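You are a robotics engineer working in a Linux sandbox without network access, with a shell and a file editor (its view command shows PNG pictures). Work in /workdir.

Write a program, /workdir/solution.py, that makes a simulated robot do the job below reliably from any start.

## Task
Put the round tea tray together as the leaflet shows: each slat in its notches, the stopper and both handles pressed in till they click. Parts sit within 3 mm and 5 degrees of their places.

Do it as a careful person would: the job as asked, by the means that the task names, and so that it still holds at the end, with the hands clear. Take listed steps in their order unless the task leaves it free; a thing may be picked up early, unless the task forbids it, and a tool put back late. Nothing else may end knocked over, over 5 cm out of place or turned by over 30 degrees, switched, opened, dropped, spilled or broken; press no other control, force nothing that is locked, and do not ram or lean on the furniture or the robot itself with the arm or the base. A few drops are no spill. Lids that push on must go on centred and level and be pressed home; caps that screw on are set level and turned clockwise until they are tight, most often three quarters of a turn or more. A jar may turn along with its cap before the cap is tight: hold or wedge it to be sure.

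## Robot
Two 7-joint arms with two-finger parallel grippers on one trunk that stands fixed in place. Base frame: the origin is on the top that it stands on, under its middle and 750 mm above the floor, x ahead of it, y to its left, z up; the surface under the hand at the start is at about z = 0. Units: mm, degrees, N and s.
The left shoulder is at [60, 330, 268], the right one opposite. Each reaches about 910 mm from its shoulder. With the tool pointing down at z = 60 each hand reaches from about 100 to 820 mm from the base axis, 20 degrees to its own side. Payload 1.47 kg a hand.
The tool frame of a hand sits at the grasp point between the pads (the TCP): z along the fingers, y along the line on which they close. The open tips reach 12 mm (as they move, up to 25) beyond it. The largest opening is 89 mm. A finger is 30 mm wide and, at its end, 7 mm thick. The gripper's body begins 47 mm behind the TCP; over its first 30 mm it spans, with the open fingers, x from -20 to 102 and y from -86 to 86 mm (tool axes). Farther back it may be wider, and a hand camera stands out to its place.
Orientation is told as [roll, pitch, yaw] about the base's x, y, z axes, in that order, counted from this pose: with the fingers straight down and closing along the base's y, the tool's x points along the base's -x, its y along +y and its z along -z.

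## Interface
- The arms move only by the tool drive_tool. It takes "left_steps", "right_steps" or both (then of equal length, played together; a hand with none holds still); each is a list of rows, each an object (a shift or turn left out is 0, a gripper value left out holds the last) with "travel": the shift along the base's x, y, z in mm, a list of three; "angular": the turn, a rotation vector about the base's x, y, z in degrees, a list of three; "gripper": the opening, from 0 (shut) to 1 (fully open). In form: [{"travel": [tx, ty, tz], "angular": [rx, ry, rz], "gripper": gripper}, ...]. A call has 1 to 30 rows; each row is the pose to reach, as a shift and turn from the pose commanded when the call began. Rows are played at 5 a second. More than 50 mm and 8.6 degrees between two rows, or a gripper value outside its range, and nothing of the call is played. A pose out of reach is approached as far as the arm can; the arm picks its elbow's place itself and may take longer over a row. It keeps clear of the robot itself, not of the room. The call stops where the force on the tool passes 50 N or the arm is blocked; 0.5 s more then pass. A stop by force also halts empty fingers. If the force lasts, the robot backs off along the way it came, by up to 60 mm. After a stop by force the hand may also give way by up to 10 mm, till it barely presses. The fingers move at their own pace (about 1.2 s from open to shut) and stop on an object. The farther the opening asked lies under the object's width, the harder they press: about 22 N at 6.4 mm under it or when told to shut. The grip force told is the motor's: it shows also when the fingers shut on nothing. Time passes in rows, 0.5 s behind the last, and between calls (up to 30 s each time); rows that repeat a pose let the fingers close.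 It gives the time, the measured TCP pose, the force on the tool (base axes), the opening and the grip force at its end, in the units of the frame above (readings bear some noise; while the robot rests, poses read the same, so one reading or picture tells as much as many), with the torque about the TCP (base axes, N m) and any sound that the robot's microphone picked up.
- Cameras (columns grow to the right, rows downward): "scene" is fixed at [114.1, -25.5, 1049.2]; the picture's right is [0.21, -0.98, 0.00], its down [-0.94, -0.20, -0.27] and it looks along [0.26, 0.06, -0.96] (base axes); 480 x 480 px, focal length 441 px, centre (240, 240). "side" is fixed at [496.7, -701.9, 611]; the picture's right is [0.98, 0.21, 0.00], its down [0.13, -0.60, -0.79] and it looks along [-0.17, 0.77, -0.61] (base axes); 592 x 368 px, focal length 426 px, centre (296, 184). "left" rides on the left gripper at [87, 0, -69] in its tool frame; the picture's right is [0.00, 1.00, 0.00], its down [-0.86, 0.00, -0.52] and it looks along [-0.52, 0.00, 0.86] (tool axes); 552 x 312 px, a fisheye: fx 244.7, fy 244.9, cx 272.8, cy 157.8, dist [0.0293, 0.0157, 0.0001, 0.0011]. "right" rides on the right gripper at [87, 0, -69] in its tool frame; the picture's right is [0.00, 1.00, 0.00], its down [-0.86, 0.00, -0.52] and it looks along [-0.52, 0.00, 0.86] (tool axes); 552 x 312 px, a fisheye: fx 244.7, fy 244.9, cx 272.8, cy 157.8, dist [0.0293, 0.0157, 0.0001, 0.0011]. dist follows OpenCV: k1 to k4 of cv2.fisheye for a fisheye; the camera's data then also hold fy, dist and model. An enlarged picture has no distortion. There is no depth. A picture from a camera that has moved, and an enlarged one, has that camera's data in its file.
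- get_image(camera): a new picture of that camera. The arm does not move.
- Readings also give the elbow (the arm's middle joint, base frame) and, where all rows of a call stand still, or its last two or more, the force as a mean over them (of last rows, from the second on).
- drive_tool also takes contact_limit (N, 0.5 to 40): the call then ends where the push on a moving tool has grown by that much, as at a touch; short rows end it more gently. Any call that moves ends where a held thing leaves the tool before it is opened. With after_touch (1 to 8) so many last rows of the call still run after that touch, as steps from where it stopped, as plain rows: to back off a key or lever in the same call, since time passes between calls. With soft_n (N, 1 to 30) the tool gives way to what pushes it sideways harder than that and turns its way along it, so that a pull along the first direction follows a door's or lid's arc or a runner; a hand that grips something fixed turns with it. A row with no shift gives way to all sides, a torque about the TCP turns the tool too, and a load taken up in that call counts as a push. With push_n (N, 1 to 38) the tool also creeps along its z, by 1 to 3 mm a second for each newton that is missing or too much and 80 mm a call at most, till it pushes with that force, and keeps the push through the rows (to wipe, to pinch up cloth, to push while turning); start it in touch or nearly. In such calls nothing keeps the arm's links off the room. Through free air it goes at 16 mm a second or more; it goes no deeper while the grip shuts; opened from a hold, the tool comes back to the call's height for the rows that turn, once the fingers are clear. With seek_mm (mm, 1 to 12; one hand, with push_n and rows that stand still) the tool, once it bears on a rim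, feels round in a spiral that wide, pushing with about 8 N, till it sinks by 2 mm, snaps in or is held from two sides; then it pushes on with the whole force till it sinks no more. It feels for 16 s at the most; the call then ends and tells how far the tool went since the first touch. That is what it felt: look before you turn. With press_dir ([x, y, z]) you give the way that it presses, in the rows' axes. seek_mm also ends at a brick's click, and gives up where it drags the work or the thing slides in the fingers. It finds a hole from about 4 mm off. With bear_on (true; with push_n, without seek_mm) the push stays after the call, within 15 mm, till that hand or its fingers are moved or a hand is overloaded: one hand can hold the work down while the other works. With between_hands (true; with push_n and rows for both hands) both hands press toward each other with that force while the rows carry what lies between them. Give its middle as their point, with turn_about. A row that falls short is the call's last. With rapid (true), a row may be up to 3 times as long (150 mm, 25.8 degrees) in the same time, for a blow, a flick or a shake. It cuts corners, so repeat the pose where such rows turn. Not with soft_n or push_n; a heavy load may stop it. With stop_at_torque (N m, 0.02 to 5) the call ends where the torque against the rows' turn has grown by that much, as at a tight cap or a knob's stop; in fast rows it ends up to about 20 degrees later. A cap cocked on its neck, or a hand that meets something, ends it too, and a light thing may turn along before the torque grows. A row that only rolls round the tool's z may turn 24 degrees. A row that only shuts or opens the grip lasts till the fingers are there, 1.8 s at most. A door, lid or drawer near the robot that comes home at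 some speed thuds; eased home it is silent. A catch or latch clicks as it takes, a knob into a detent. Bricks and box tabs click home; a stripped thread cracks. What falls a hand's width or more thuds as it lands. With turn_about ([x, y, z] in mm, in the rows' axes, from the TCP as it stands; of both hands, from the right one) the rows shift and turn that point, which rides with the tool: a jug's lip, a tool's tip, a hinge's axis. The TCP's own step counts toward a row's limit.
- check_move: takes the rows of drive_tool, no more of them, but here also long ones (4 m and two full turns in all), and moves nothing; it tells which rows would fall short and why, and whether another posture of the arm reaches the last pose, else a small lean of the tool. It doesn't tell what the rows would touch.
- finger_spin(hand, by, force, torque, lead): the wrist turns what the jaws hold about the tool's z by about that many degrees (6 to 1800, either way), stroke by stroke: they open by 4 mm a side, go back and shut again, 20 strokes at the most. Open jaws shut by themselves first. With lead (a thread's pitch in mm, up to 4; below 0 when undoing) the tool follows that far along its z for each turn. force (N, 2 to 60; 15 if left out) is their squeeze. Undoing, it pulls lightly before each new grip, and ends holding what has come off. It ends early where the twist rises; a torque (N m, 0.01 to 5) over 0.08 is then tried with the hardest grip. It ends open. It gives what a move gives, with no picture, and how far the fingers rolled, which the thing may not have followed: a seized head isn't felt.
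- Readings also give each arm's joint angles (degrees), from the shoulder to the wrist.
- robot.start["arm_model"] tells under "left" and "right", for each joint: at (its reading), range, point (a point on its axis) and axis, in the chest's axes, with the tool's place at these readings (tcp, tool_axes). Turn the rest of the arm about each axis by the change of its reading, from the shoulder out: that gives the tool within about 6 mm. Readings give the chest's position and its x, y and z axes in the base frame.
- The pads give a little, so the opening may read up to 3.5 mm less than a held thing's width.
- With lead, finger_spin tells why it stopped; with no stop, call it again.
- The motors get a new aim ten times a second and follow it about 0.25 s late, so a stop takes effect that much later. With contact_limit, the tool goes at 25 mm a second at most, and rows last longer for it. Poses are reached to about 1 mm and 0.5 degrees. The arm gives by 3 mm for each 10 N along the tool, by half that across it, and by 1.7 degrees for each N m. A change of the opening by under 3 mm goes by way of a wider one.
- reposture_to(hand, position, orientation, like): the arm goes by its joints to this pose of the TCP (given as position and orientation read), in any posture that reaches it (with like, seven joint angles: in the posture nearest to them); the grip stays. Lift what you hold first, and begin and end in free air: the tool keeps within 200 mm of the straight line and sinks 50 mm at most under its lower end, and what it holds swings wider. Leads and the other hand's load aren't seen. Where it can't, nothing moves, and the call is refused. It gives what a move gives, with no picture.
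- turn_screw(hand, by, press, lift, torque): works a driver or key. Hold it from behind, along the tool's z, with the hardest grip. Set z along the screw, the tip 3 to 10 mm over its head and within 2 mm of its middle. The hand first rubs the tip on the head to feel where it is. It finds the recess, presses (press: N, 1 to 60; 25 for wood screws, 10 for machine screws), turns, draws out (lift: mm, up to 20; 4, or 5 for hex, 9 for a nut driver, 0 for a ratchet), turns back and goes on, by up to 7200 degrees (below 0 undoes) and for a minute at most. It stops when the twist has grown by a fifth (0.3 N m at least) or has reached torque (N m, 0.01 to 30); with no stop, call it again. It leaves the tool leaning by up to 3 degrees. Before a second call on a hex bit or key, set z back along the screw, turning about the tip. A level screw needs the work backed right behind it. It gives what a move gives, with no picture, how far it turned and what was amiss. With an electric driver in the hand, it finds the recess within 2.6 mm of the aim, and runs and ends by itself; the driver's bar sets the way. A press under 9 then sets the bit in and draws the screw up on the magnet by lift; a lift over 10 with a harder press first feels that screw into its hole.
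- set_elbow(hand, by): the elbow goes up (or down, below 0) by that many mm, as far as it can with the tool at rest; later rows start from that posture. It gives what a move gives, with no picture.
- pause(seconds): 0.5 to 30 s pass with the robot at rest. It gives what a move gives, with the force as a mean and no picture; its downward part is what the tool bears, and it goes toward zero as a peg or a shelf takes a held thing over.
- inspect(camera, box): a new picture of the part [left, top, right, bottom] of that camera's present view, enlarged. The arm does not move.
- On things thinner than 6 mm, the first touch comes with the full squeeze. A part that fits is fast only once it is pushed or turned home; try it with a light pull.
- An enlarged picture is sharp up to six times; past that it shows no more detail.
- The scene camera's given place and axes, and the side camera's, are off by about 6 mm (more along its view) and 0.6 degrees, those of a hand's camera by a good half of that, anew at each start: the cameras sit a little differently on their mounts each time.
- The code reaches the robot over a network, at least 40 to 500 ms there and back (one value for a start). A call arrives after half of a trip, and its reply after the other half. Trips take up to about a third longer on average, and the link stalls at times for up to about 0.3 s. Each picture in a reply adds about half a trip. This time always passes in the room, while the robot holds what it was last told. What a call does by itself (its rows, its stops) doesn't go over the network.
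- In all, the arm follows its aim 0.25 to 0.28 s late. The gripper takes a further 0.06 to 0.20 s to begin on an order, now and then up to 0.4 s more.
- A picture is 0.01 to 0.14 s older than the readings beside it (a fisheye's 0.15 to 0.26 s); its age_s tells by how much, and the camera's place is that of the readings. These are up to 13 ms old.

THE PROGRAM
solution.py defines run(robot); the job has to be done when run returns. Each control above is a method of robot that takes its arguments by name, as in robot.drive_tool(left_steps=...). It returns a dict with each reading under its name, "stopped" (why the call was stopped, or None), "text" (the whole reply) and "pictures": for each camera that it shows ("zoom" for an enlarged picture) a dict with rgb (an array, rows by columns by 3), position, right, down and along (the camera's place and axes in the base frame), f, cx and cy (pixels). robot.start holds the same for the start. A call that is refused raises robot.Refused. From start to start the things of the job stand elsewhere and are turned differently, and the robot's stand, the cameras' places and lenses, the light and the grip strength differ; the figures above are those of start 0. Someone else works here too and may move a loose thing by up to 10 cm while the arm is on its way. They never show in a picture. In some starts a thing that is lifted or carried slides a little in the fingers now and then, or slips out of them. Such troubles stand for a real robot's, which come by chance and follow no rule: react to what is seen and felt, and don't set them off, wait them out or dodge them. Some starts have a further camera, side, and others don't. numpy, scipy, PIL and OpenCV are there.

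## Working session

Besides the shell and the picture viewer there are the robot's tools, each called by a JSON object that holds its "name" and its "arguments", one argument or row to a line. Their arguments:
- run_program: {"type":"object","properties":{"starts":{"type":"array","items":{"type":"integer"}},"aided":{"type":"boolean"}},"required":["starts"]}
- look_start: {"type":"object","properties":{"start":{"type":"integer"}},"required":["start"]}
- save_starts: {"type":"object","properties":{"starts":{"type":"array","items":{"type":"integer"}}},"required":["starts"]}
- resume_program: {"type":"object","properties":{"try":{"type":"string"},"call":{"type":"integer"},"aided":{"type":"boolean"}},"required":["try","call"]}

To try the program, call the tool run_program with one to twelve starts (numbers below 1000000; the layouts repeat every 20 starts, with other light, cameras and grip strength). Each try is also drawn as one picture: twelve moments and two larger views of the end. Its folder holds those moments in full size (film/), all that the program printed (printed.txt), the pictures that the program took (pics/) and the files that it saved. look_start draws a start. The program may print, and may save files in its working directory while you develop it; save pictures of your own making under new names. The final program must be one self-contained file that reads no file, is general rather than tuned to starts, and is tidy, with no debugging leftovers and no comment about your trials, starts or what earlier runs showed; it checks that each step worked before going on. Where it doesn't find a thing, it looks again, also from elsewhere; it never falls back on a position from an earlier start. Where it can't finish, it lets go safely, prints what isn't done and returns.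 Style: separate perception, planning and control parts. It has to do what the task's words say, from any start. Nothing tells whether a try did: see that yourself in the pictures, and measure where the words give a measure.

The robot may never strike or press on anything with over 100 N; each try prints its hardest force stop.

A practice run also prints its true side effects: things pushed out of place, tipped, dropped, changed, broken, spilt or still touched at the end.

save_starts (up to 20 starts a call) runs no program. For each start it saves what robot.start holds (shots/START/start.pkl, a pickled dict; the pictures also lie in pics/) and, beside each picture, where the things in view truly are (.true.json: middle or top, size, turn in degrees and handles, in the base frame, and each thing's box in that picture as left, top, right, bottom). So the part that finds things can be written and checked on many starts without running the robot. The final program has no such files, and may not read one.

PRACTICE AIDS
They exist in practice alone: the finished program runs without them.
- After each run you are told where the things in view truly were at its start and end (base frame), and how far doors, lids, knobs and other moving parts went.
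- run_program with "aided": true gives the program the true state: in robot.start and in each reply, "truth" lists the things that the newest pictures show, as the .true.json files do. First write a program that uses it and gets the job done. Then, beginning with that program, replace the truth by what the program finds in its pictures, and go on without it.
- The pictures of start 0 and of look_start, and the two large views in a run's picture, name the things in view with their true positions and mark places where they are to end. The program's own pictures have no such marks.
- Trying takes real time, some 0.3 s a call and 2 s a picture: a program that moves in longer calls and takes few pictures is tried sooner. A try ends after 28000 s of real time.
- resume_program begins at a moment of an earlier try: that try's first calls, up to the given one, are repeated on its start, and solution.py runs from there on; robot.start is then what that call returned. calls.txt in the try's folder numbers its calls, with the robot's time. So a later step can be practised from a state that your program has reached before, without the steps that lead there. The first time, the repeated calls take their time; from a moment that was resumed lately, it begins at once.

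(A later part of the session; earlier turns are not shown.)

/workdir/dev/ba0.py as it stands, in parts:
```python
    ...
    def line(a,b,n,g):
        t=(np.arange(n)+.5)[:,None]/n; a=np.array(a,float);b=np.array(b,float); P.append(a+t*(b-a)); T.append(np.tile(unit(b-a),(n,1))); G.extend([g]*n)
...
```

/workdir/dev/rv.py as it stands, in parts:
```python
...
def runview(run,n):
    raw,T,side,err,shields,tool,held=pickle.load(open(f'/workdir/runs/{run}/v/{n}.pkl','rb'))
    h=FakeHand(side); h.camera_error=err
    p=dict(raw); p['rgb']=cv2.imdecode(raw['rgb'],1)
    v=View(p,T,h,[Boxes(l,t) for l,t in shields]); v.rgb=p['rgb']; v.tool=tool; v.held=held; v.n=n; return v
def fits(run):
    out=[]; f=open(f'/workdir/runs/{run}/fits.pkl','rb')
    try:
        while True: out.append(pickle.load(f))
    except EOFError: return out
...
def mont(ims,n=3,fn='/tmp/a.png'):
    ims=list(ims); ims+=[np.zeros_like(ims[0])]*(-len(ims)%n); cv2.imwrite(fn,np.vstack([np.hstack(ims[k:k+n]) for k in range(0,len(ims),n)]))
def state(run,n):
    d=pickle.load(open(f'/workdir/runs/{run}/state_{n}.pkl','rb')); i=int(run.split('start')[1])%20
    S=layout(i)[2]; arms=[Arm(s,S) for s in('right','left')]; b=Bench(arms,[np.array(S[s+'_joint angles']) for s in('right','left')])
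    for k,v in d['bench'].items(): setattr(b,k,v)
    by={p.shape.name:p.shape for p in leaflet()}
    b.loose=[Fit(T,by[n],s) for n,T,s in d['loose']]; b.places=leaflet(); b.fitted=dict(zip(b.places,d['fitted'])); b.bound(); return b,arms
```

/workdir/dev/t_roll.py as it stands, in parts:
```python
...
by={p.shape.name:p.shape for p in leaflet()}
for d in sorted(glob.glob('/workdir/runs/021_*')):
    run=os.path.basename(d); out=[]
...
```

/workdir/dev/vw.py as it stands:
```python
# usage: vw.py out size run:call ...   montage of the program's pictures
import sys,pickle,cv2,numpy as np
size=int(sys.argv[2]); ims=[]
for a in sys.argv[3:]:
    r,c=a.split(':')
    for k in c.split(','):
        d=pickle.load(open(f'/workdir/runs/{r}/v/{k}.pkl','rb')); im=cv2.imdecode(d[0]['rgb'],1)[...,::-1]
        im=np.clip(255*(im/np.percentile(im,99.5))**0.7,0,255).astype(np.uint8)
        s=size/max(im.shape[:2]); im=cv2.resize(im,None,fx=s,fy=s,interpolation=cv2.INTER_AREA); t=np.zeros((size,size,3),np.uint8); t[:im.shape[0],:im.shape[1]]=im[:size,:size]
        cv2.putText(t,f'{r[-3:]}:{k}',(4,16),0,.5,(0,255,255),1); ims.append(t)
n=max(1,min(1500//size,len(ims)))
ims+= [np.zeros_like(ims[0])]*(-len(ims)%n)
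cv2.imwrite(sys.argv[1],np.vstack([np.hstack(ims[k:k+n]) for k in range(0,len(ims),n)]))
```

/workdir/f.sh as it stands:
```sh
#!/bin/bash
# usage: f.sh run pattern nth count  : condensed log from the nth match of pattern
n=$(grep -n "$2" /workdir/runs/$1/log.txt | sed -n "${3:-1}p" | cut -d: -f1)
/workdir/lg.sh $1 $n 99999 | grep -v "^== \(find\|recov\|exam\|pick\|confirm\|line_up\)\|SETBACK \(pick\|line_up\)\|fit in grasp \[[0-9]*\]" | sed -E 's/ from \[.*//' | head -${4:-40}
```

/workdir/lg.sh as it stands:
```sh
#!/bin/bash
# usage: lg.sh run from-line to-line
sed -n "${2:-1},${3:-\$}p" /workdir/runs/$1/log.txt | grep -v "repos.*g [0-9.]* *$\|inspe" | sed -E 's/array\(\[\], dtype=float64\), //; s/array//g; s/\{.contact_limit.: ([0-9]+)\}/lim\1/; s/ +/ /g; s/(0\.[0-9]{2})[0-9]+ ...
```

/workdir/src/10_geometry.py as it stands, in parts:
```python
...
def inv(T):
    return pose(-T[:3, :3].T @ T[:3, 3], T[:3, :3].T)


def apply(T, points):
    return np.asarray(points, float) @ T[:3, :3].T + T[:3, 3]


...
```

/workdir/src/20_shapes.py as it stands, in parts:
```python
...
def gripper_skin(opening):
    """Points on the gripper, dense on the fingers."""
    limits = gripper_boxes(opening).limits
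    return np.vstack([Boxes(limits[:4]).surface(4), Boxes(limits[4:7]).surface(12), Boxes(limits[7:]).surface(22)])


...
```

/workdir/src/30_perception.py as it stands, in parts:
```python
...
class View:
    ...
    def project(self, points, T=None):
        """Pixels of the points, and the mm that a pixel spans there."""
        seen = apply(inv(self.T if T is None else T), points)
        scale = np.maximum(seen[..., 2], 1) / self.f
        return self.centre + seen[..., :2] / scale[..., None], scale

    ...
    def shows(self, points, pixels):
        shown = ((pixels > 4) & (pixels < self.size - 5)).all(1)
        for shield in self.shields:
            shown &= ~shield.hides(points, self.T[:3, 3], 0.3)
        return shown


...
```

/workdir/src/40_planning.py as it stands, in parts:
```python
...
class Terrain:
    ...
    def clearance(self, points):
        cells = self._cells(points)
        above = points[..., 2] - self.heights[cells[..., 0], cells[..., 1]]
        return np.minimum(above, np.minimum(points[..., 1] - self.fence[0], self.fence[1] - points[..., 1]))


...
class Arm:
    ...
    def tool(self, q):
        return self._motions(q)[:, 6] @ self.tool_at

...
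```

View /tmp/a.png

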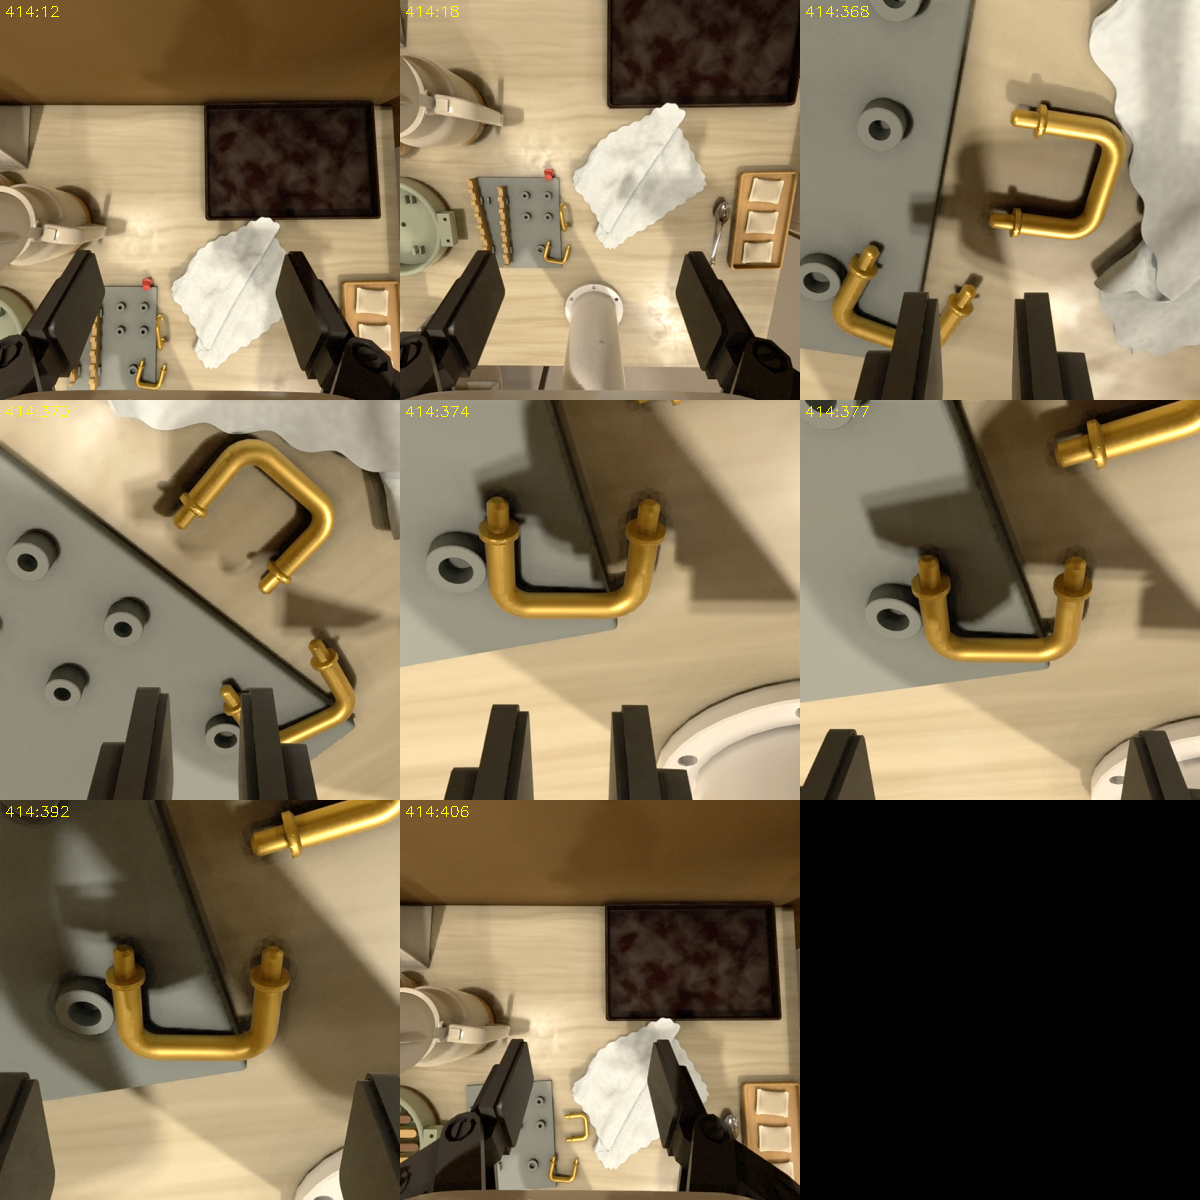

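```bash
cd /workdir/dev && python - <<'EOF'
from rv import *
import os
run='023_start414'
ns=sorted(int(f[:-4]) for f in os.listdir(f'/workdir/runs/{run}/v'))
P=np.array([452,-165,140.])
ims=[]
for n in ns:
    v=runview(run,n); px,sc=v.project(P[None])
    if (px>30).all() and (px<v.size-30).all() and v.shows(P[None],px)[0] and sc[0]*v.f>60:
        # rectify on plane z=140
        g=np.moveaxis(np.mgrid[520:400:-0.5,-110:-230:-0.5],0,-1); pts=np.concatenate([g,np.full(g.shape[:2]+(1,),140.)],-1)
        u=v.project(pts)[0].astype(np.float32); im=cv2.remap(np.ascontiguousarray(v.rgb[...,::-1]),u[...,0],u[...,1],cv2.INTER_LINEAR)
        cv2.putText(im,str(n),(4,16),0,.5,(0,255,255),1); cv2.line(im,(120,0),(120,240),(0,0,255),1); ims.append(im)
print(len(ims)); mont(ims[:24],6)
EOF
```

```text
12
```

View /tmp/a.png

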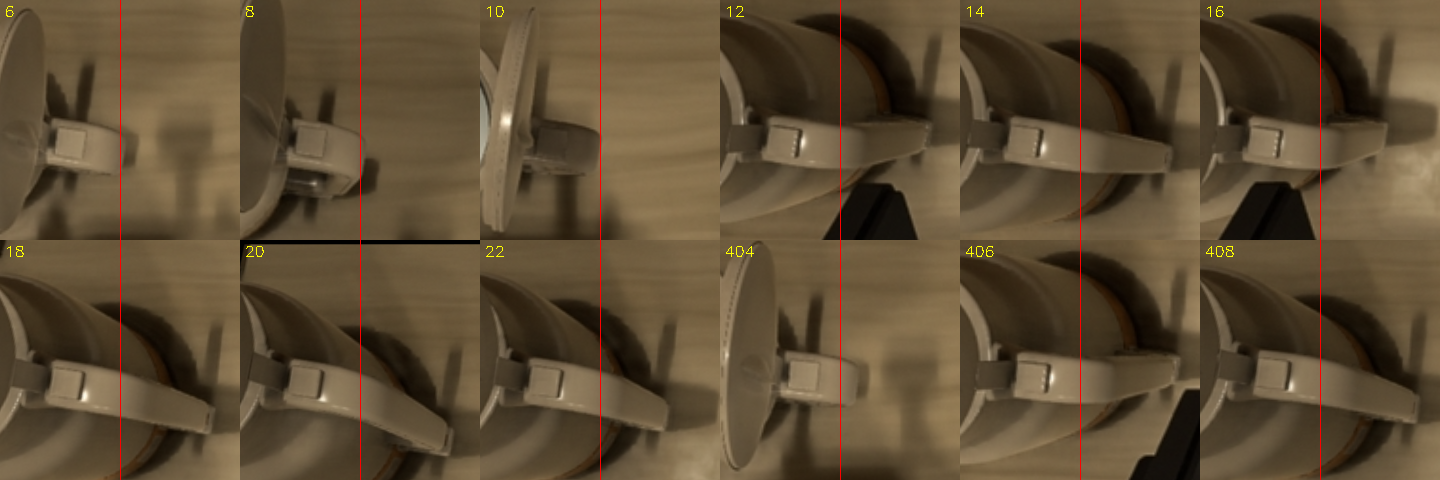

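```bash
cd /workdir && sed -n '/#388 /,/#404 /p' runs/023_start414/log.txt | grep "repos" | cut -c1-150; cd dev; python - <<'EOF'
from rv import *
import os
run='023_start414'
b,arms=state(run,[int(f[6:-4]) for f in os.listdir(f'/workdir/runs/{run}') if f.startswith('state')][0])
K=b.tall[np.linalg.norm(b.tall[:,:2]-(461,-90),axis=1)<110]
print(len(K),K.min(0),K.max(0))
tree=cKDTree(K)
for n in sorted(int(f[:-4]) for f in os.listdir(f'/workdir/runs/{run}/v')):
    v=runview(run,n); P=apply(v.tool,gripper_skin(20)); d=tree.query(P)[0].min()
    if d<45: print(n,v.hand.side,v.tool[:3,3].round(),round(d), gripper_skin(20)[tree.query(P)[0].argmin()].round())
EOF
```

```text
  #389 t=697 repos r   -> [329.1, -419.6, 397.8] F [0.0, 0.2, -1.0] o 62.2 g 0.0  
  #390 t=699 repos l   -> [421.7, 48.9, 293.9] F [0.2, 0.9, -0.2] o 61.5 g 0.1  
  #391 t=700 repos l   -> [224.9, -264.3, 88.8] F [-0.1, -0.8, -0.1] o 61.5 g 0.0  
  #401 t=720 repos l   -> [420.8, 49.5, 300.2] F [0.2, 0.8, 1.1] o 3.9 g 0.1  
  #402 t=722 repos l   -> [310.4, 329.0, 338.3] F [-0.2, -0.4, 0.6] o 3.9 g 0.1  
  #403 t=726 repos r   -> [384.8, -130.5, 349.0] F [0.1, -0.5, 1.5] o 62.2 g 0.1  
5178 [ 391.23 -180.68   51.93] [527.25  19.19 198.54]
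68 right [ 346. -247.   96.] 30 [110. -14. -62.]
102 right [ 268. -113.   89.] 36 [110. -14. -62.]
319 right [421.   4. 196.] 37 [16. 17. 25.]
```

```bash
cd /workdir/dev; python - <<'EOF'
from rv import *
import os,glob
ims=[]
for r in sorted(glob.glob('/workdir/runs/023_*'))+sorted(glob.glob('/workdir/runs/021_*')):
    run=os.path.basename(r)
    st=[int(f[6:-4]) for f in os.listdir(r) if f.startswith('state')]
    b,arms=state(run,min(st))
    k=b.tub[:2,3]+(511-302,-140)
    K=b.tall[np.linalg.norm(b.tall[:,:2]-k,axis=1)<130]-np.r_[k,0]
    hi=K[K[:,2]>170]
    im=np.full((300,260,3),255,np.uint8)
    # front view: y to the right, z up ; colour by x
    for x,y,z in K[::2]:
        if z>130: cv2.circle(im,(int(130+x),int(300-z)),1,(0,0,255) if abs(y+32)<20 else (200,200,0),-1)
    # terrain height along the lid's plane
    xs=np.arange(-120,120); P=np.column_stack([k[0]-5+xs,np.full(len(xs),k[1]-38),np.zeros(len(xs))]); h=-b.fixed.clearance(P)
    for x,z in zip(xs,h): cv2.circle(im,(int(125+x),int(300-z)),1,(0,0,0),-1)
    cv2.circle(im,(125,300-207),58,(255,0,0),1)
    cv2.putText(im,run[-3:]+' %d %d'%(len(hi),K[:,2].max()),(4,16),0,.5,(0,0,0),1); ims.append(im[:200])
mont(ims,6)
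EOF
```

```text
(no output)
```

View /tmp/a.png

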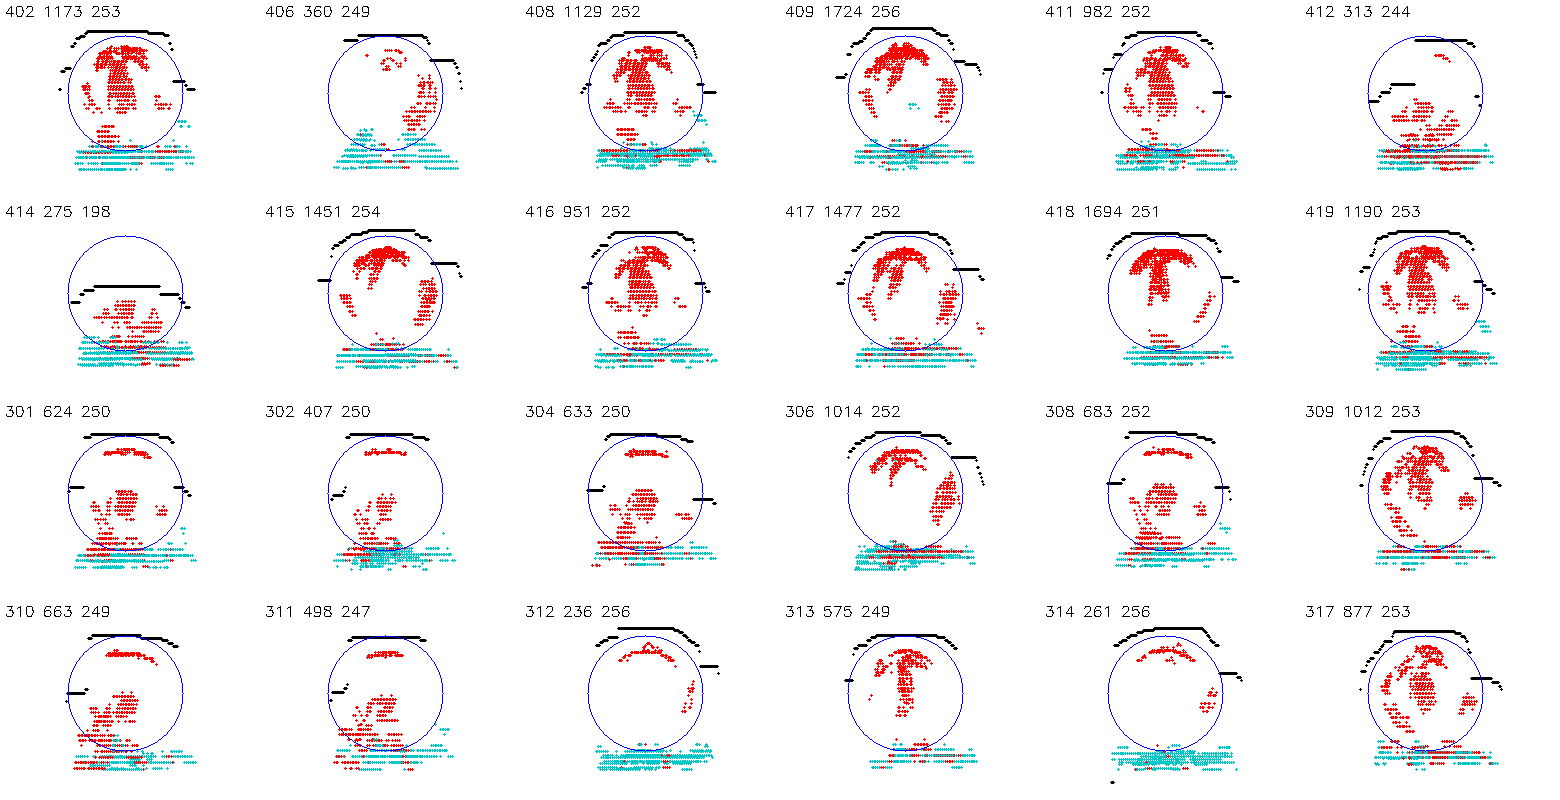

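```bash
cd /workdir && ./f.sh 023_start402 "== fill short pale" 1 60 | cut -c1-165 | grep -v "lim[58] -> .*o [0-9.]* $"
```

```text
== fill short pale slat[69. 0. 35.]
 m_part [253, 256] short pale slat [560.9 204.8 7.9] yaw 116.2 pitch -0.4 roll -1.5 s 0.78 l 394
 #257 l (2, 0.24) -> [563.1, 208.4, 118.4] F [0.3, -1.1, 0.3] o 22.2 
== grasp left T [560.3 204.7 32.6] yaw -63.8 pitch 0.4 roll -178.5 grip (13, 0.0, [0., 0., 24.7]) short pale slat[560.9 204.8 7.9]
 fit in grasp [253, 256, 261] short pale slat [561.2 204.8 8.4] yaw 115.9 pitch 0.7 roll -2.3 s 0.72 l 393
 #263 l (11, [0.4, 0.1, -14.]) lim3 -> [561.6, 204.2, 32.2] F [0.0, -0.8, -0.3] o 22.2 
 #264 l (2, 0.0) -> [561.6, 204.2, 32.4] F [0.6, 0.0, 0.0] o 12.9 
 m_held [269] short pale slat [369.1 -6.5 73.1] yaw 90.2 pitch -11.9 roll -0.1 s 0.62 l 216
 check_held [] short pale slat [369. -3.7 70.8] yaw 89.5 pitch -0.1 roll -0.1 s 0.38 l 202
 m_held [269, 271, 275] short pale slat [369.4 -0.2 68.9] yaw 90.6 pitch 0.3 roll -2.1 s 0.59 l 254
 held [-1.7 -0.2 25.9] yaw 179.7 pitch -0.4 roll 178.0 13
 m_tub [269] [301. -0.3 0.2] yaw 0.1 pitch 0.0 roll -0.0 s 0.84 l 189
== insert left short pale slat[69. 0. 35.] [369.6 -1.8 61.1] yaw -89.8 pitch 0.4 roll 178.0
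 #276 l (2, [0.5, -0.4, -0.2]) -> [368.9, -1.7, 94.7] F [-0.4, -0.2, 0.9] o 12.9 
 #277 l (5, [0., 0., -23.7]) lim4 -> [369.6, -0.6, 72.0] F [0.2, 0.4, 0.9] o 12.9 
 #278 l (16, [0., 0., -14.]) lim6 -> [369.4, -2.8, 60.6] F [0.6, -0.3, 1.2] o 12.9 row 13 : TOUCH 
 #279 l (2, 0.18) -> [369.2, -1.8, 60.6] F [0.1, 0.3, 0.7] o 16.8 
 #280 l (6, [0.9, 0.2, 25.]) lim6 -> [369.8, -3.0, 85.3] F [-0.1, -0.1, 0.9] o 17.3 
 #281 l (3, [0., 0., 35.]) -> [371.4, -1.5, 120.1] F [0.1, 0.1, 0.5] o 16.8 
 m_tub [282, 285] [301.2 -0.6 0.2] yaw 0.1 pitch 0.0 roll -0.0 s 0.85 l 441
 m_tub [282, 285] [301.2 -0.6 0.2] yaw 0.1 pitch 0.0 roll -0.0 s 0.85 l 441
 m_fitted [282, 285] short pale slat [367.6 -1. 37.1] yaw 90.0 pitch -1.7 roll -0.0 s 0.62 l 391
 m_tub [282, 285, 287, 289] [301.3 -0.6 0.2] yaw 0.1 pitch 0.0 roll -0.0 s 0.82 l 480
 m_tub [282, 285, 287, 289] [301.3 -0.6 0.2] yaw 0.1 pitch 0.0 roll -0.0 s 0.82 l 480
 m_fitted [282, 285, 287, 289] short pale slat [368. -1.1 36.4] yaw 90.2 pitch -0.5 roll -0.0 s 0.63 l 378
 SETBACK confirm Setback it does not sit in its place
 m_part [293, 295] short pale slat [368.3 -0.4 36.3] yaw 91.2 pitch -0.9 roll -2.2 s 0.68 l 411
== drag short pale slat[368.3 -0.4 36.3]
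 #296 r (2, 0.0) -> [372.3, -2.0, 144.9] F [0.2, 0.3, -0.1] o 0.0 
 #298 r (3, [0., 0., -10.4]) lim3 -> [368.5, -1.2, 78.1] F [0.4, -0.8, -0.3] o 0.0 
 #299 r (14, [0., 0., -15.]) lim3 -> [367.8, -0.4, 66.3] F [-0.8, -0.7, 0.1] o 0.0 row 12 : TOUCH 
 #300 r (12, [-18., -0.4, 0.]) {'push_n': 4} -> [351.5, -0.2, 72.1] F [0.7, -1.4, 8.9] o 0.0 
 #301 r (5, [0., 0., 50.]) -> [349.9, -1.3, 117.1] F [-0.1, 0.0, -0.8] o 0.0 
 m_part [303, 305] short pale slat [368. -0.5 35.7] yaw 91.0 pitch -0.8 roll -2.4 s 0.67 l 406
== drag short pale slat[368. -0.5 35.7]
 #306 r (2, 0.0) -> [363.9, -2.0, 144.8] F [0.1, -0.4, 0.0] o 0.0 
 #308 r (3, [0., 0., -11.]) lim3 -> [368.5, -0.2, 76.6] F [-0.4, -0.4, 0.5] o 0.0 
 #309 r (14, [0., 0., -15.]) lim3 -> [367.9, -0.4, 66.4] F [-0.5, 0.2, 0.4] o 0.0 row 12 : TOUCH 
 #310 r (12, [18., 0.3, -0.]) {'push_n': 4} -> [383.5, -0.2, 65.9] F [-5.1, 0.0, 4.6] o 0.0 
 #311 r (5, [0., 0., 50.]) -> [384.6, -0.3, 115.1] F [0.9, -0.9, -0.2] o 0.0 
 m_part [313, 315] short pale slat [370.5 -0.8 36.3] yaw 89.7 pitch 0.6 roll 18.0 s 0.67 l 386
== drag short pale slat[370.5 -0.8 36.3]
 #316 r (2, 0.0) -> [380.9, -1.1, 144.1] F [0.1, 0.6, 0.2] o 0.0 
 #318 r (3, [0., 0., -10.]) lim3 -> [369.8, -0.4, 79.7] F [0.7, -0.1, 0.2] o 0.0 
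 #319 r (14, [0., 0., -15.]) lim3 -> [371.0, -0.2, 66.3] F [0.2, -0.2, 1.3] o 0.0 row 13 : TOUCH 
 #320 r (12, [-18., 0.1, 0.]) {'push_n': 4} -> [353.9, 0.5, 65.5] F [1.8, -0.6, 4.2] o 0.0 
 #321 r (5, [0., 0., 50.]) -> [352.1, 0.5, 113.5] F [0.3, -0.3, 0.3] o 0.0 
 m_part [323, 325] short pale slat [367.5 0.4 37.1] yaw 90.7 pitch -1.2 roll -13.5 s 0.75 l 420
== drag short pale slat[367.5 0.4 37.1]
 #326 l (2, 0.0) -> [309.8, 329.5, 338.0] F [0.1, 0.2, -0.1] o 0.1 
 #330 l (3, [0., -0., -10.]) lim3 -> [366.9, 1.2, 79.0] F [-0.4, 0.0, -0.3] o 0.1 
 #331 l (14, [0., 0., -15.]) lim3 -> [367.8, 0.5, 68.9] F [-0.1, -0.4, -0.2] o 0.1 row 12 : TOUCH 
 #332 l (12, [18., 0.2, -0.]) {'push_n': 4} -> [383.4, 1.0, 66.0] F [-4.0, -0.5, 3.9] o 0.1 
 #333 l (5, [0., 0., 50.]) -> [384.8, -0.1, 115.0] F [-0.8, -0.7, 0.3] o 0.1 
 m_part [335, 337] short pale slat [372. -0.3 41.1] yaw 88.9 pitch -8.1 roll -6.2 s 0.59 l 394
 #338 r (2, 0.24) -> [310.2, -330.3, 338.1] F [-0.1, -0.7, -0.3] o 22.0 
== grasp right T [369. 3.2 68.6] yaw 90.5 pitch 6.8 roll 173.8 grip (13, 0.56, [-0.4, 0., 27.9]) short pale slat[372. -0.3 41.1]
```

```bash
cd /workdir && grep "m_fitted\|measure_fitted" runs/023_start402/log.txt | cut -c1-140; python dev/vw.py /tmp/a.png 400 023_start402:282,285,287,289,293,295; ./f.sh 023_start402 "== fill short pale" 1 400 | cut -c1-165 | grep -v "lim[58] -> .*o [0-9.]* $" | sed -n '62,200p' | grep "^==\|SETB\|m_part\|heard"
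```

```text
 measure_fitted [109, 111] bearer [300.4  26.4  24. ] yaw 0.1 pitch 1.3 roll -0.0 s 0.62 l 722 0.2s
 measure_fitted [132, 134] bearer [300.9 -26.8  22.9] yaw 0.2 pitch 0.4 roll -0.0 s 0.64 l 751 0.2s
 measure_fitted [156, 158] longest dark slat [300.6  -1.8  35.5] yaw 90.5 pitch 0.3 roll -0.0 s 0.80 l 463 0.1s
 measure_fitted [179, 181] long pale slat [322.9  -0.6  36.9] yaw 90.5 pitch -0.7 roll -0.0 s 0.62 l 478 0.1s
 measure_fitted [203, 205] long pale slat [277.1  -1.   35.9] yaw 90.2 pitch 0.3 roll -0.0 s 0.70 l 539 0.1s
 measure_fitted [226, 228] short dark slat [345.9   1.2  35.9] yaw 90.4 pitch -1.2 roll -0.0 s 0.76 l 493 0.1s
 measure_fitted [249, 251] short dark slat [254.1  -0.9  34.1] yaw 90.4 pitch 0.1 roll -0.0 s 0.73 l 407 0.1s
 measure_fitted [282, 285] short pale slat [367.6  -1.   37.1] yaw 90.0 pitch -1.7 roll -0.0 s 0.62 l 391 0.1s
 measure_fitted [282, 285, 287, 289] short pale slat [368.   -1.1  36.4] yaw 90.2 pitch -0.5 roll -0.0 s 0.63 l 378 0.2s
 measure_fitted [386, 389] short pale slat [368.7  -0.6  36.7] yaw 90.0 pitch -0.8 roll -0.0 s 0.61 l 401 0.1s
 measure_fitted [428, 431] short pale slat [230.7   0.9  36.6] yaw 90.7 pitch -1.4 roll -0.0 s 0.63 l 379 0.1s
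 measure_fitted [549, 551, 553] longest dark slat [299.9  -0.6  35.4] yaw 90.4 pitch 0.2 roll -0.0 s 0.77 l 489 0.2s
 measure_fitted [549, 551, 553] long pale slat [322.8   0.1  36.9] yaw 90.3 pitch 0.3 roll -0.0 s 0.54 l 539 0.2s
 measure_fitted [549, 551, 553] long pale slat [276.8   0.4  35.6] yaw 90.2 pitch 0.3 roll -0.0 s 0.69 l 499 0.2s
 measure_fitted [549, 551, 553] short dark slat [344.7   0.4  34.9] yaw 90.6 pitch 0.5 roll -0.0 s 0.44 l 514 0.2s
 measure_fitted [549, 551, 553, 555, 557] short dark slat [344.7   0.4  34. ] yaw 90.6 pitch 0.4 roll -0.0 s 0.39 l 470 0.3s
 measure_fitted [549, 551, 553] short dark slat [254.1  -0.2  35.4] yaw 90.4 pitch 0.2 roll -0.0 s 0.80 l 447 0.1s
 measure_fitted [549, 551, 553] short pale slat [369.3   0.5  36.5] yaw 90.6 pitch 0.7 roll -0.0 s 0.56 l 415 0.1s
 measure_fitted [549, 551, 553] short pale slat [230.7   0.3  36.3] yaw 90.5 pitch -1.1 roll -0.0 s 0.67 l 355 0.1s
 measure_fitted [594, 596] short dark slat [345.5   0.7  35.7] yaw 90.7 pitch 1.2 roll -0.0 s 0.73 l 500 0.2s
 measure_fitted [598, 600, 603] longest dark slat [299.9  -0.7  35.6] yaw 90.3 pitch 0.3 roll -0.0 s 0.72 l 466 0.2s
 measure_fitted [598, 600, 603] long pale slat [322.    0.1  36.2] yaw 90.1 pitch 0.3 roll -0.0 s 0.66 l 541 0.2s
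 measure_fitted [598, 600, 603] long pale slat [276.8   0.3  35.8] yaw 90.2 pitch 0.1 roll -0.0 s 0.68 l 389 0.2s
 measure_fitted [598, 600, 603] short dark slat [253.8  -0.3  35.2] yaw 90.2 pitch 0.1 roll -0.0 s 0.75 l 415 0.2s
 measure_fitted [598, 600, 603] short pale slat [369.1   0.3  36.9] yaw 90.5 pitch 0.5 roll -0.0 s 0.59 l 413 0.2s
 measure_fitted [598, 600, 603] short pale slat [230.2   0.1  35.9] yaw 89.5 pitch 1.4 roll -0.0 s 0.68 l 222 0.2s
 measure_fitted [598, 600, 603] short dark slat [345.9   0.8  35.7] yaw 90.5 pitch 0.4 roll -0.0 s 0.64 l 519 0.2s
 m_part [350, 352] short pale slat [370.5 -0.5 35.9] yaw 89.9 pitch 0.7 roll 16.1 s 0.68 l 386
== drag short pale slat[370.5 -0.5 35.9]
 m_part [360, 362] short pale slat [368.9 0.6 35.8] yaw 90.8 pitch -0.8 roll -1.5 s 0.65 l 404
== grasp left T [368.3 1. 60.5] yaw -89.2 pitch 0.8 roll -178.5 grip (13, 0.0, [0., 0., 24.7]) short pale slat[368.9 0.6 35.8]
== insert left short pale slat[69. 0. 35.] [369. 0.4 61.3] yaw -90.3 pitch 1.6 roll 179.9
== fill short pale slat[-69. 0. 35.]
 m_part [391, 393] short pale slat [512.4 323.1 7.6] yaw 175.6 pitch -1.6 roll 90.4 s 0.62 l 427
== grasp left T [477.2 329.8 30.] yaw -4.4 pitch 1.6 roll 169.6 grip (14, 0.62, [35., 23.8, 0.]) short pale slat[512.4 323.1 7.6]
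== pass_over left short pale slat[-69. 0. 35.]
== insert right short pale slat[-69. 0. 35.] [234.1 0.2 60.2] yaw 90.6 pitch -0.4 roll -171.9
== fill handle[0. 106.1 55.3]
 m_part [435, 437] handle [342.9 -293.9 15.4] yaw -97.8 pitch -10.8 roll 65.5 s 0.66 l 253
== grasp right T [321.4 -276.1 35.3] yaw 55.1 pitch -2.4 roll 134.6 grip (8, 4.75, [-18.5, 0., 29.]) handle[342.9 -293.9 15.4]
 SETBACK grasp Setback the fingers met something on the way down
 m_part [449, 451] handle [343.6 -293.9 15.4] yaw -97.9 pitch -10.9 roll 65.5 s 0.65 l 252
== grasp right T [347.7 -298.6 36.8] yaw -5.1 pitch -14.2 roll -168.7 grip (50, 0.25, [0., 21.8, 4.8]) handle[343.6 -293.9 15.4]
== pass_over right handle[0. 106.1 55.3]
== insert left handle[0. 106.1 55.3] [296.2 106. 79.1] yaw 0.2 pitch 0.1 roll 179.8
 #479 l (18, [0., 0., -16.]) lim6 -> [296.3, 105.4, 79.8] F [-1.3, 0.3, 0.3] o 7.7 row 16 : TOUCH {'heard': 'snap'}
== fill handle[0. -106.1 55.3]
 m_part [490, 492] handle [209.4 -242.1 11.6] yaw 153.9 pitch -10.8 roll 80.4 s 0.63 l 234
== grasp right T [211.6 -228.8 40.] yaw -21.0 pitch -18.8 roll -170.0 grip (8, 5.25, [-1.5, 26., 17.5]) handle[209.4 -242.1 11.6]
== pass_over right handle[0. -106.1 55.3]
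 SETBACK pass_over Misheld it cannot be fitted from this grip
== put_down right
 m_part [507, 509] handle [175.7 -119.4 5.8] yaw -89.0 pitch 1.0 roll 95.2 s 0.66 l 251
== grasp right T [169. -119.2 24.7] yaw 1.1 pitch 5.2 roll 179.0 grip (50, 0.0, [0., 19.4, 5.]) handle[175.7 -119.4 5.8]
== pass_over right handle[0. -106.1 55.3]
```

View /tmp/a.png

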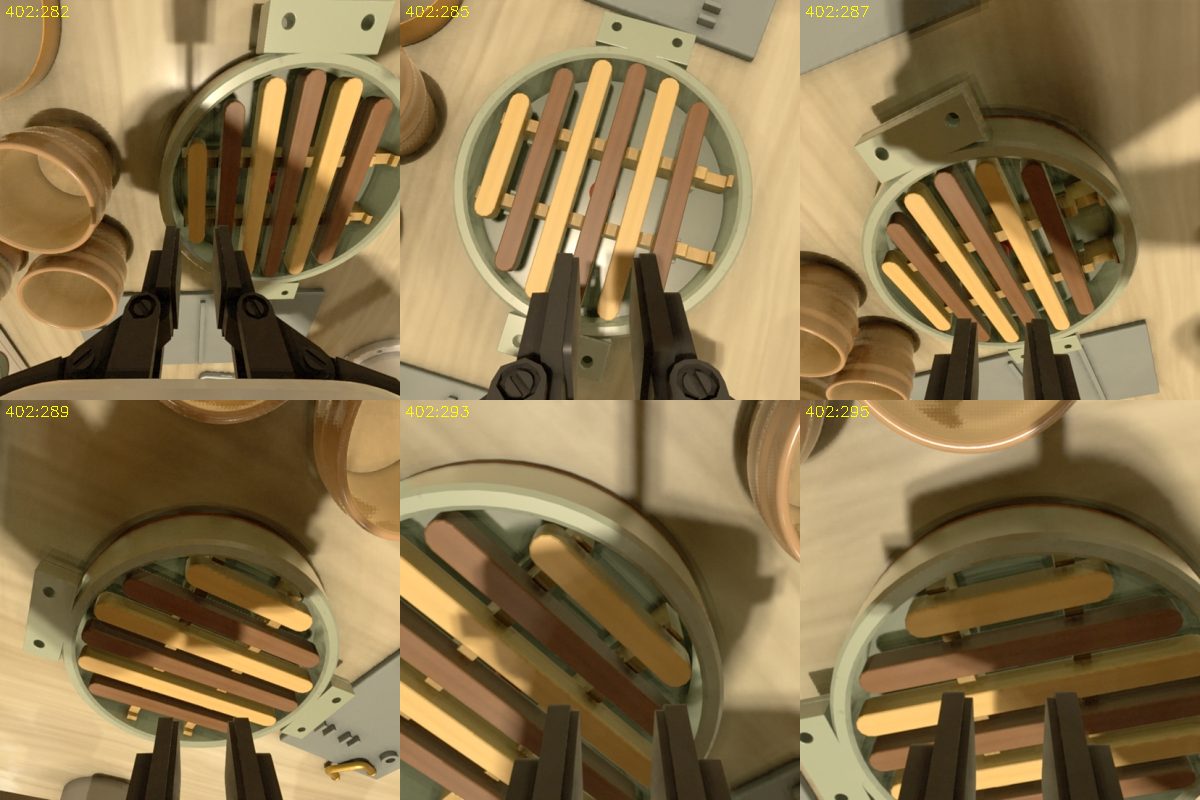

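```bash
cd /workdir/dev; cat > t_off.py <<'EOF'
from rv import *
import os,glob,sys
for r in sorted(glob.glob(f'/workdir/runs/{sys.argv[1]}_*')):
    run=os.path.basename(r); tub=None; row=[]; rev=False
    for name,views,shape,T in fits(run):
        if name=='measure_tub': tub=T; nv=len(views)
        if name=='measure_fitted':
            L=inv(tub)@T
            if shape=='bearer': row.append('B%+.1f'%L[0,3])
            else:
                if len(views)>=3 and not rev and len(row)>=9: row.append('\n      |'); rev=True
                k=round(L[0,3]/23); row.append('%+.1f/%+.1f/%+.1f'%(L[0,3]-23*k,L[1,3],L[2,3]-35))
    print(run[-3:],*row)
EOF
python t_off.py 023
```

```text
402 B-0.7 B-0.4 -0.8/-1.3/+0.3 -1.6/-0.2/+1.7 -1.1/-0.4/+0.7 -1.5/+1.7/+0.6 -1.2/-0.2/-1.1 -2.6/-0.5/+1.9 -2.3/-0.6/+1.2 -1.7/-0.1/+1.5 -1.7/+1.3/+1.4 
      | -1.2/-0.4/+0.4 -1.3/+0.2/+1.9 -1.3/+0.6/+0.6 -2.5/+0.4/-0.2 -2.5/+0.4/-1.0 -1.1/+0.2/+0.5 -0.9/+0.4/+1.5 -1.5/+0.8/+1.4 -1.4/+0.4/+0.6 -1.3/-0.5/+0.6 -2.1/+0.2/+1.2 -1.4/+0.6/+0.8 -1.3/+0.1/+0.3 -1.1/+0.3/+1.9 -2.0/+0.7/+0.9 -1.3/+0.9/+0.7
406 B-0.6 B+0.7 +0.4/-0.5/+0.2 +0.4/+0.9/+3.4 +0.1/-0.4/+0.2 +0.6/-0.9/+1.2 +0.3/-0.1/+0.3 +0.5/-0.4/-0.3 -1.2/-0.7/+1.5 -0.9/-0.5/+2.6 
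      | -1.2/-0.5/+0.4 -1.4/-0.3/+0.8 -1.2/-0.5/+1.1 -1.1/-0.8/+0.3 -0.8/+0.0/+0.2 -0.8/-0.9/+1.2 -1.3/+0.3/+1.1
408 B+0.3 B-0.5 -0.2/-0.4/+0.3 -0.8/+0.0/+2.1 -1.3/+0.1/+0.4 -0.8/+0.4/+0.5 -0.8/+1.2/-0.8 -2.0/+0.7/+1.1 +1.8/-1.3/+1.6 
      | +1.6/-1.1/+1.0 +2.0/-0.3/+0.0 +1.7/-0.0/+0.4 +1.6/+0.4/+0.6 +2.2/-0.6/+0.2 +1.7/+0.5/+0.1 +1.7/+0.4/+0.7 +1.1/-0.5/+1.1
409 B-0.7 B+0.3 -0.6/+0.2/+0.5 -1.7/+0.1/+1.7 +0.1/+1.2/+2.7 -0.9/+0.7/+0.0 -0.8/+0.7/-0.6 -1.6/-0.2/+1.1 -1.3/+0.1/+0.9 
      | -0.7/+0.5/+0.4 -1.3/+0.4/+1.5 -0.8/+0.4/+1.5 -1.2/-0.2/+1.1 -0.8/+0.0/+0.9 -1.2/-0.2/+1.8 -1.8/-0.0/+0.1
411 B-0.1 B-0.6 -0.4/-0.3/+0.3 -0.8/-0.9/+1.9 -1.2/+2.5/-0.4 -1.0/+0.5/+0.5 -0.8/+1.2/+0.9 -1.0/+0.8/-0.7 -0.9/+1.1/+1.5 -1.1/-0.1/+1.8 
      | -1.5/+0.3/+0.4 -1.6/-1.3/+0.6 -1.7/+0.6/+0.4 -0.8/+0.5/+0.3 -1.2/-0.1/+0.5 -1.1/+1.1/+0.9 -1.9/+0.5/+0.5
412 B-0.1 B+0.4 +0.4/+0.3/-0.7 +0.6/-1.2/-0.1 +0.8/+0.5/+0.2 +1.1/-0.4/+0.5 +1.0/+0.1/-0.3 +0.7/+0.3/+0.6 +2.0/-0.1/+2.1 
      | +1.9/+0.6/+1.3
414 B-0.4 B-0.3 +0.3/-0.5/+0.2 +0.3/+1.9/+2.1 +0.3/-0.0/+0.3 +0.3/+1.7/+0.7 +0.3/-0.1/+0.2 -0.1/-0.1/+0.7 +1.5/-2.0/+2.9 
      | +0.9/-1.1/+1.0 +0.7/-0.6/+0.5 +0.2/+0.2/+0.9 +0.7/-0.2/+0.9 +0.5/-0.3/+0.3 +0.6/-0.4/+0.5 +0.5/-0.1/+1.0 +0.6/-0.7/+1.3
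415 B+0.6 B-0.2 +0.2/-2.1/-0.0 +0.4/-0.3/+1.5 +0.9/-0.6/-0.1 +0.5/-0.5/+0.3 +0.4/+0.1/-0.8 -0.2/+1.0/+0.9 +1.7/-0.4/+1.2 
      | +1.0/-1.8/+0.5 +0.5/+0.1/+1.4 +1.1/-0.6/+1.8 +0.6/-1.2/+1.0 +1.5/-1.0/+1.2 +0.9/+1.2/+1.6 +1.3/-0.1/+1.1
416 B-0.1 B-0.3 +0.2/-0.1/+0.2 -0.1/-0.3/+1.4 +2.0/+0.1/+0.4 +0.9/-0.1/+0.1 +0.7/-0.4/+0.6 -1.0/+0.2/+1.4 +0.5/-0.8/+1.4 
      | -0.2/-0.7/+0.4 -0.6/-0.6/+1.1 -0.2/-0.3/+1.1 -1.1/-1.0/+0.7 -0.5/-0.3/+0.3 -0.6/+0.7/+1.7 -0.1/-0.5/+1.4
417 B-0.0 B+0.3 +0.5/-0.8/+0.2 -0.1/-0.4/+1.6 -0.2/-0.0/+0.6 +0.3/+0.9/-0.1 -1.3/-1.6/-0.4 -0.4/-0.6/+1.0 +1.0/-1.6/+0.4 
      | +1.9/-0.6/+0.3 +1.3/-0.4/+1.0 +1.9/+0.1/+1.0 +2.0/+0.3/+0.6 +2.3/-0.8/+0.8 +2.0/-0.4/+0.7 +1.5/-1.8/+1.1 +1.5/-1.4/+1.1
418 B+0.1 B+0.6 -0.6/-1.3/+0.1 -1.3/+0.5/+0.8 -0.7/-0.1/+0.3 -1.1/+0.1/+0.7 -1.0/-0.9/+0.1 -1.8/-0.6/+0.8 -1.1/-0.5/+1.0 
      | -0.6/-1.0/+0.4 -0.5/+0.5/+1.2 -0.3/-0.0/+1.2 -0.7/-1.3/+0.7 +0.1/-0.9/+0.5 -0.6/-0.1/+1.1 -0.4/+0.0/+0.9
419 B-0.3
```

```bash
cd /workdir && for r in 408 417 406; do ./f.sh 023_start$r "== fill short pale" 2 70 | cut -c1-150 | sed -n '/^ held/,/m_fitted/p' | sed '/== fill/,$d' | tail -16; echo; done
```

```text
 m_held [377] handle [302.5 105.8 87.4] yaw 179.4 pitch -0.0 roll -3.5 s 0.55 l 197
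 check_held [] handle [302.4 106.7 85.2] yaw 178.6 pitch -0.4 roll 0.2 s 0.43 l 211
 m_held [377, 380] handle [302.2 107.1 84.] yaw -179.5 pitch 1.2 roll -0.7 s 0.53 l 178
 held [-5.7 0.4 20.5] yaw 88.9 pitch -1.1 roll 164.1 50
 m_tub [377] [301.7 0.3 0.3] yaw -0.1 pitch 0.0 roll 0.0 s 0.85 l 258
== insert left handle[0. 106.1 55.3] [301.9 106.5 76.8] yaw -91.3 pitch 15.9 roll -178.6
 #381 l (2, [-0.3, -0.2, -0.4]) -> [302.3, 107.0, 105.3] F [0.4, 0.6, 0.4] o 49.9 
 #382 l (4, [0., 0., -16.3]) lim4 -> [301.8, 106.9, 89.0] F [0.4, 0.6, -0.2] o 49.9 
 #383 l (18, [0., 0., -16.]) lim6 -> [302.1, 105.8, 84.0] F [-1.4, 0.7, 0.0] o 49.9 row 9 : TOUCH 
 #384 l (6, [0., 0., -2.5]) -> [302.0, 106.0, 83.7] F [-2.0, 2.0, 6.6] o 49.9 
 #385 l (3) {'push_n': 9, 'seek_mm': 4} -> [301.5, 106.9, 75.3] F [0.2, 0.4, 0.1] o 49.9 row 3 : it sank and bears again, or is held from two sides {'
 TEXT left joints allow a turn about the tool's z of: [170.0, -280.0] | the left tool went since the first touch: [-0.6, 0.5, -8.4] | heard: snap | st
 #386 l (2, 0.66) -> [301.5, 106.9, 75.3] F [0.6, -0.4, 0.1] o 59.3 
 #387 l (6, [-0.3, 6.8, 24.1]) lim6 -> [301.0, 114.3, 99.3] F [-0.1, 0.4, -0.8] o 59.3 
 #388 l (3, [0., 0., 35.]) -> [300.7, 114.3, 133.3] F [-1.3, 0.3, 0.3] o 59.3 
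 m_tub [389, 393] [301.8 0.5 0.2] yaw 0.2 pitch 0.0 roll -0.0 s 0.84 l 303

 #381 r (6, [-0., -7., 24.]) lim6 -> [232.2, -60.4, 87.0] F [0.4, 0.9, 0.2] o 16.0 
 #382 r (3, [0., 0., 35.]) -> [232.5, -60.6, 122.6] F [0.1, -0.2, 0.0] o 16.0 
 m_tub [383, 387] [301. -50.8 -0.2] yaw 0.3 pitch 0.0 roll -0.0 s 0.79 l 460
 m_tub [383, 387] [301. -50.8 -0.2] yaw 0.3 pitch 0.0 roll -0.0 s 0.79 l 460
 m_fitted [383, 387] short pale slat [233. -52.8 35.2] yaw 90.9 pitch 0.8 roll -0.0 s 0.66 l 288
 held [-0.5 -0.4 28.2] yaw 0.3 pitch -15.2 roll 179.3 8
 m_tub [402] [301.2 -50. -0.1] yaw 0.3 pitch 0.0 roll -0.0 s 0.82 l 207
== insert right handle[0. 106.1 55.3] [308.4 55.1 82.1] yaw 0.8 pitch -15.2 roll -179.2
 #405 r (2, [0.2, -0.3, 0.]) -> [308.3, 55.4, 112.9] F [0.9, -0.1, -0.9] o 8.1 
 #406 r (5, [0., 0., -18.9]) lim4 -> [308.3, 54.8, 94.1] F [0.2, -0.2, -0.3] o 8.1 
 #407 r (18, [0., 0., -16.]) lim6 -> [309.4, 55.4, 83.1] F [0.7, 1.1, 0.9] o 8.1 row 17 : TOUCH {'heard': 'snap'}
 #408 r (2, 0.19) -> [308.1, 54.9, 83.0] F [-0.3, -0.1, 0.4] o 17.1 
 #409 r (6, [6.6, -0.2, 24.1]) lim6 -> [315.4, 54.6, 107.1] F [0.3, 0.1, -0.8] o 17.1 
 #410 r (3, [0., 0., 35.]) -> [314.5, 53.9, 141.4] F [0.2, 0.7, 0.0] o 17.1 
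 m_tub [411, 414] [301.1 -51. -0.2] yaw 0.3 pitch 0.0 roll -0.0 s 0.75 l 272
 m_tub [411, 414] [301.1 -51. -0.2] yaw 0.3 pitch 0.0 roll -0.0 s 0.75 l 272

 #418 l (6, [1., -0.3, 25.]) lim6 -> [232.5, 101.2, 85.4] F [-0.7, 0.1, -0.3] o 17.2 
 #419 l (3, [0., 0., 35.]) -> [232.3, 100.6, 120.4] F [-0.9, 0.0, 0.1] o 17.2 
 m_tub [420, 424] [301.8 99.6 -0.2] yaw 0.3 pitch 0.0 roll 0.0 s 0.77 l 408
 m_tub [420, 424] [301.8 99.6 -0.2] yaw 0.3 pitch 0.0 roll 0.0 s 0.77 l 408
 m_fitted [420, 424] short pale slat [231.9 98.7 37.3] yaw 91.4 pitch -0.5 roll -0.0 s 0.60 l 357
 held [7.9 -0. 24.9] yaw -0.0 pitch 2.1 roll 179.2 8
 m_tub [445] [302.1 99.5 -0.2] yaw 0.3 pitch 0.0 roll 0.0 s 0.80 l 144
== insert right handle[0. 106.1 55.3] [292.6 205.2 79.7] yaw 0.3 pitch 2.2 roll -179.2
 #451 r (2, [-0.9, -0.4, -0.6]) -> [292.3, 204.9, 109.5] F [-0.8, 0.4, -0.3] o 8.4 
 #452 r (4, [0., 0., -17.8]) lim4 -> [292.5, 205.5, 91.2] F [0.5, -0.2, 0.3] o 8.4 
 #453 r (18, [0., 0., -16.]) lim6 -> [292.8, 205.1, 80.2] F [0.2, 0.4, 1.1] o 8.4 row 16 : TOUCH {'heard': 'snap'}
 #454 r (2, 0.19) -> [292.8, 205.1, 80.2] F [0.4, 0.1, 1.0] o 17.3 
 #455 r (6, [-0.9, -0.3, 25.]) lim6 -> [291.3, 204.9, 105.7] F [0.0, 0.5, 0.4] o 17.3 
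 #456 r (3, [0., 0., 35.]) -> [292.1, 204.8, 140.4] F [-0.5, 0.2, 0.3] o 17.3 
 m_tub [457, 461] [301.3 99.8 -0.1] yaw -0.0 pitch 0.0 roll 0.0 s 0.74 l 240
 m_tub [457, 461] [301.3 99.8 -0.1] yaw 0.0 pitch 0.0 roll 0.0 s 0.75 l 240
```

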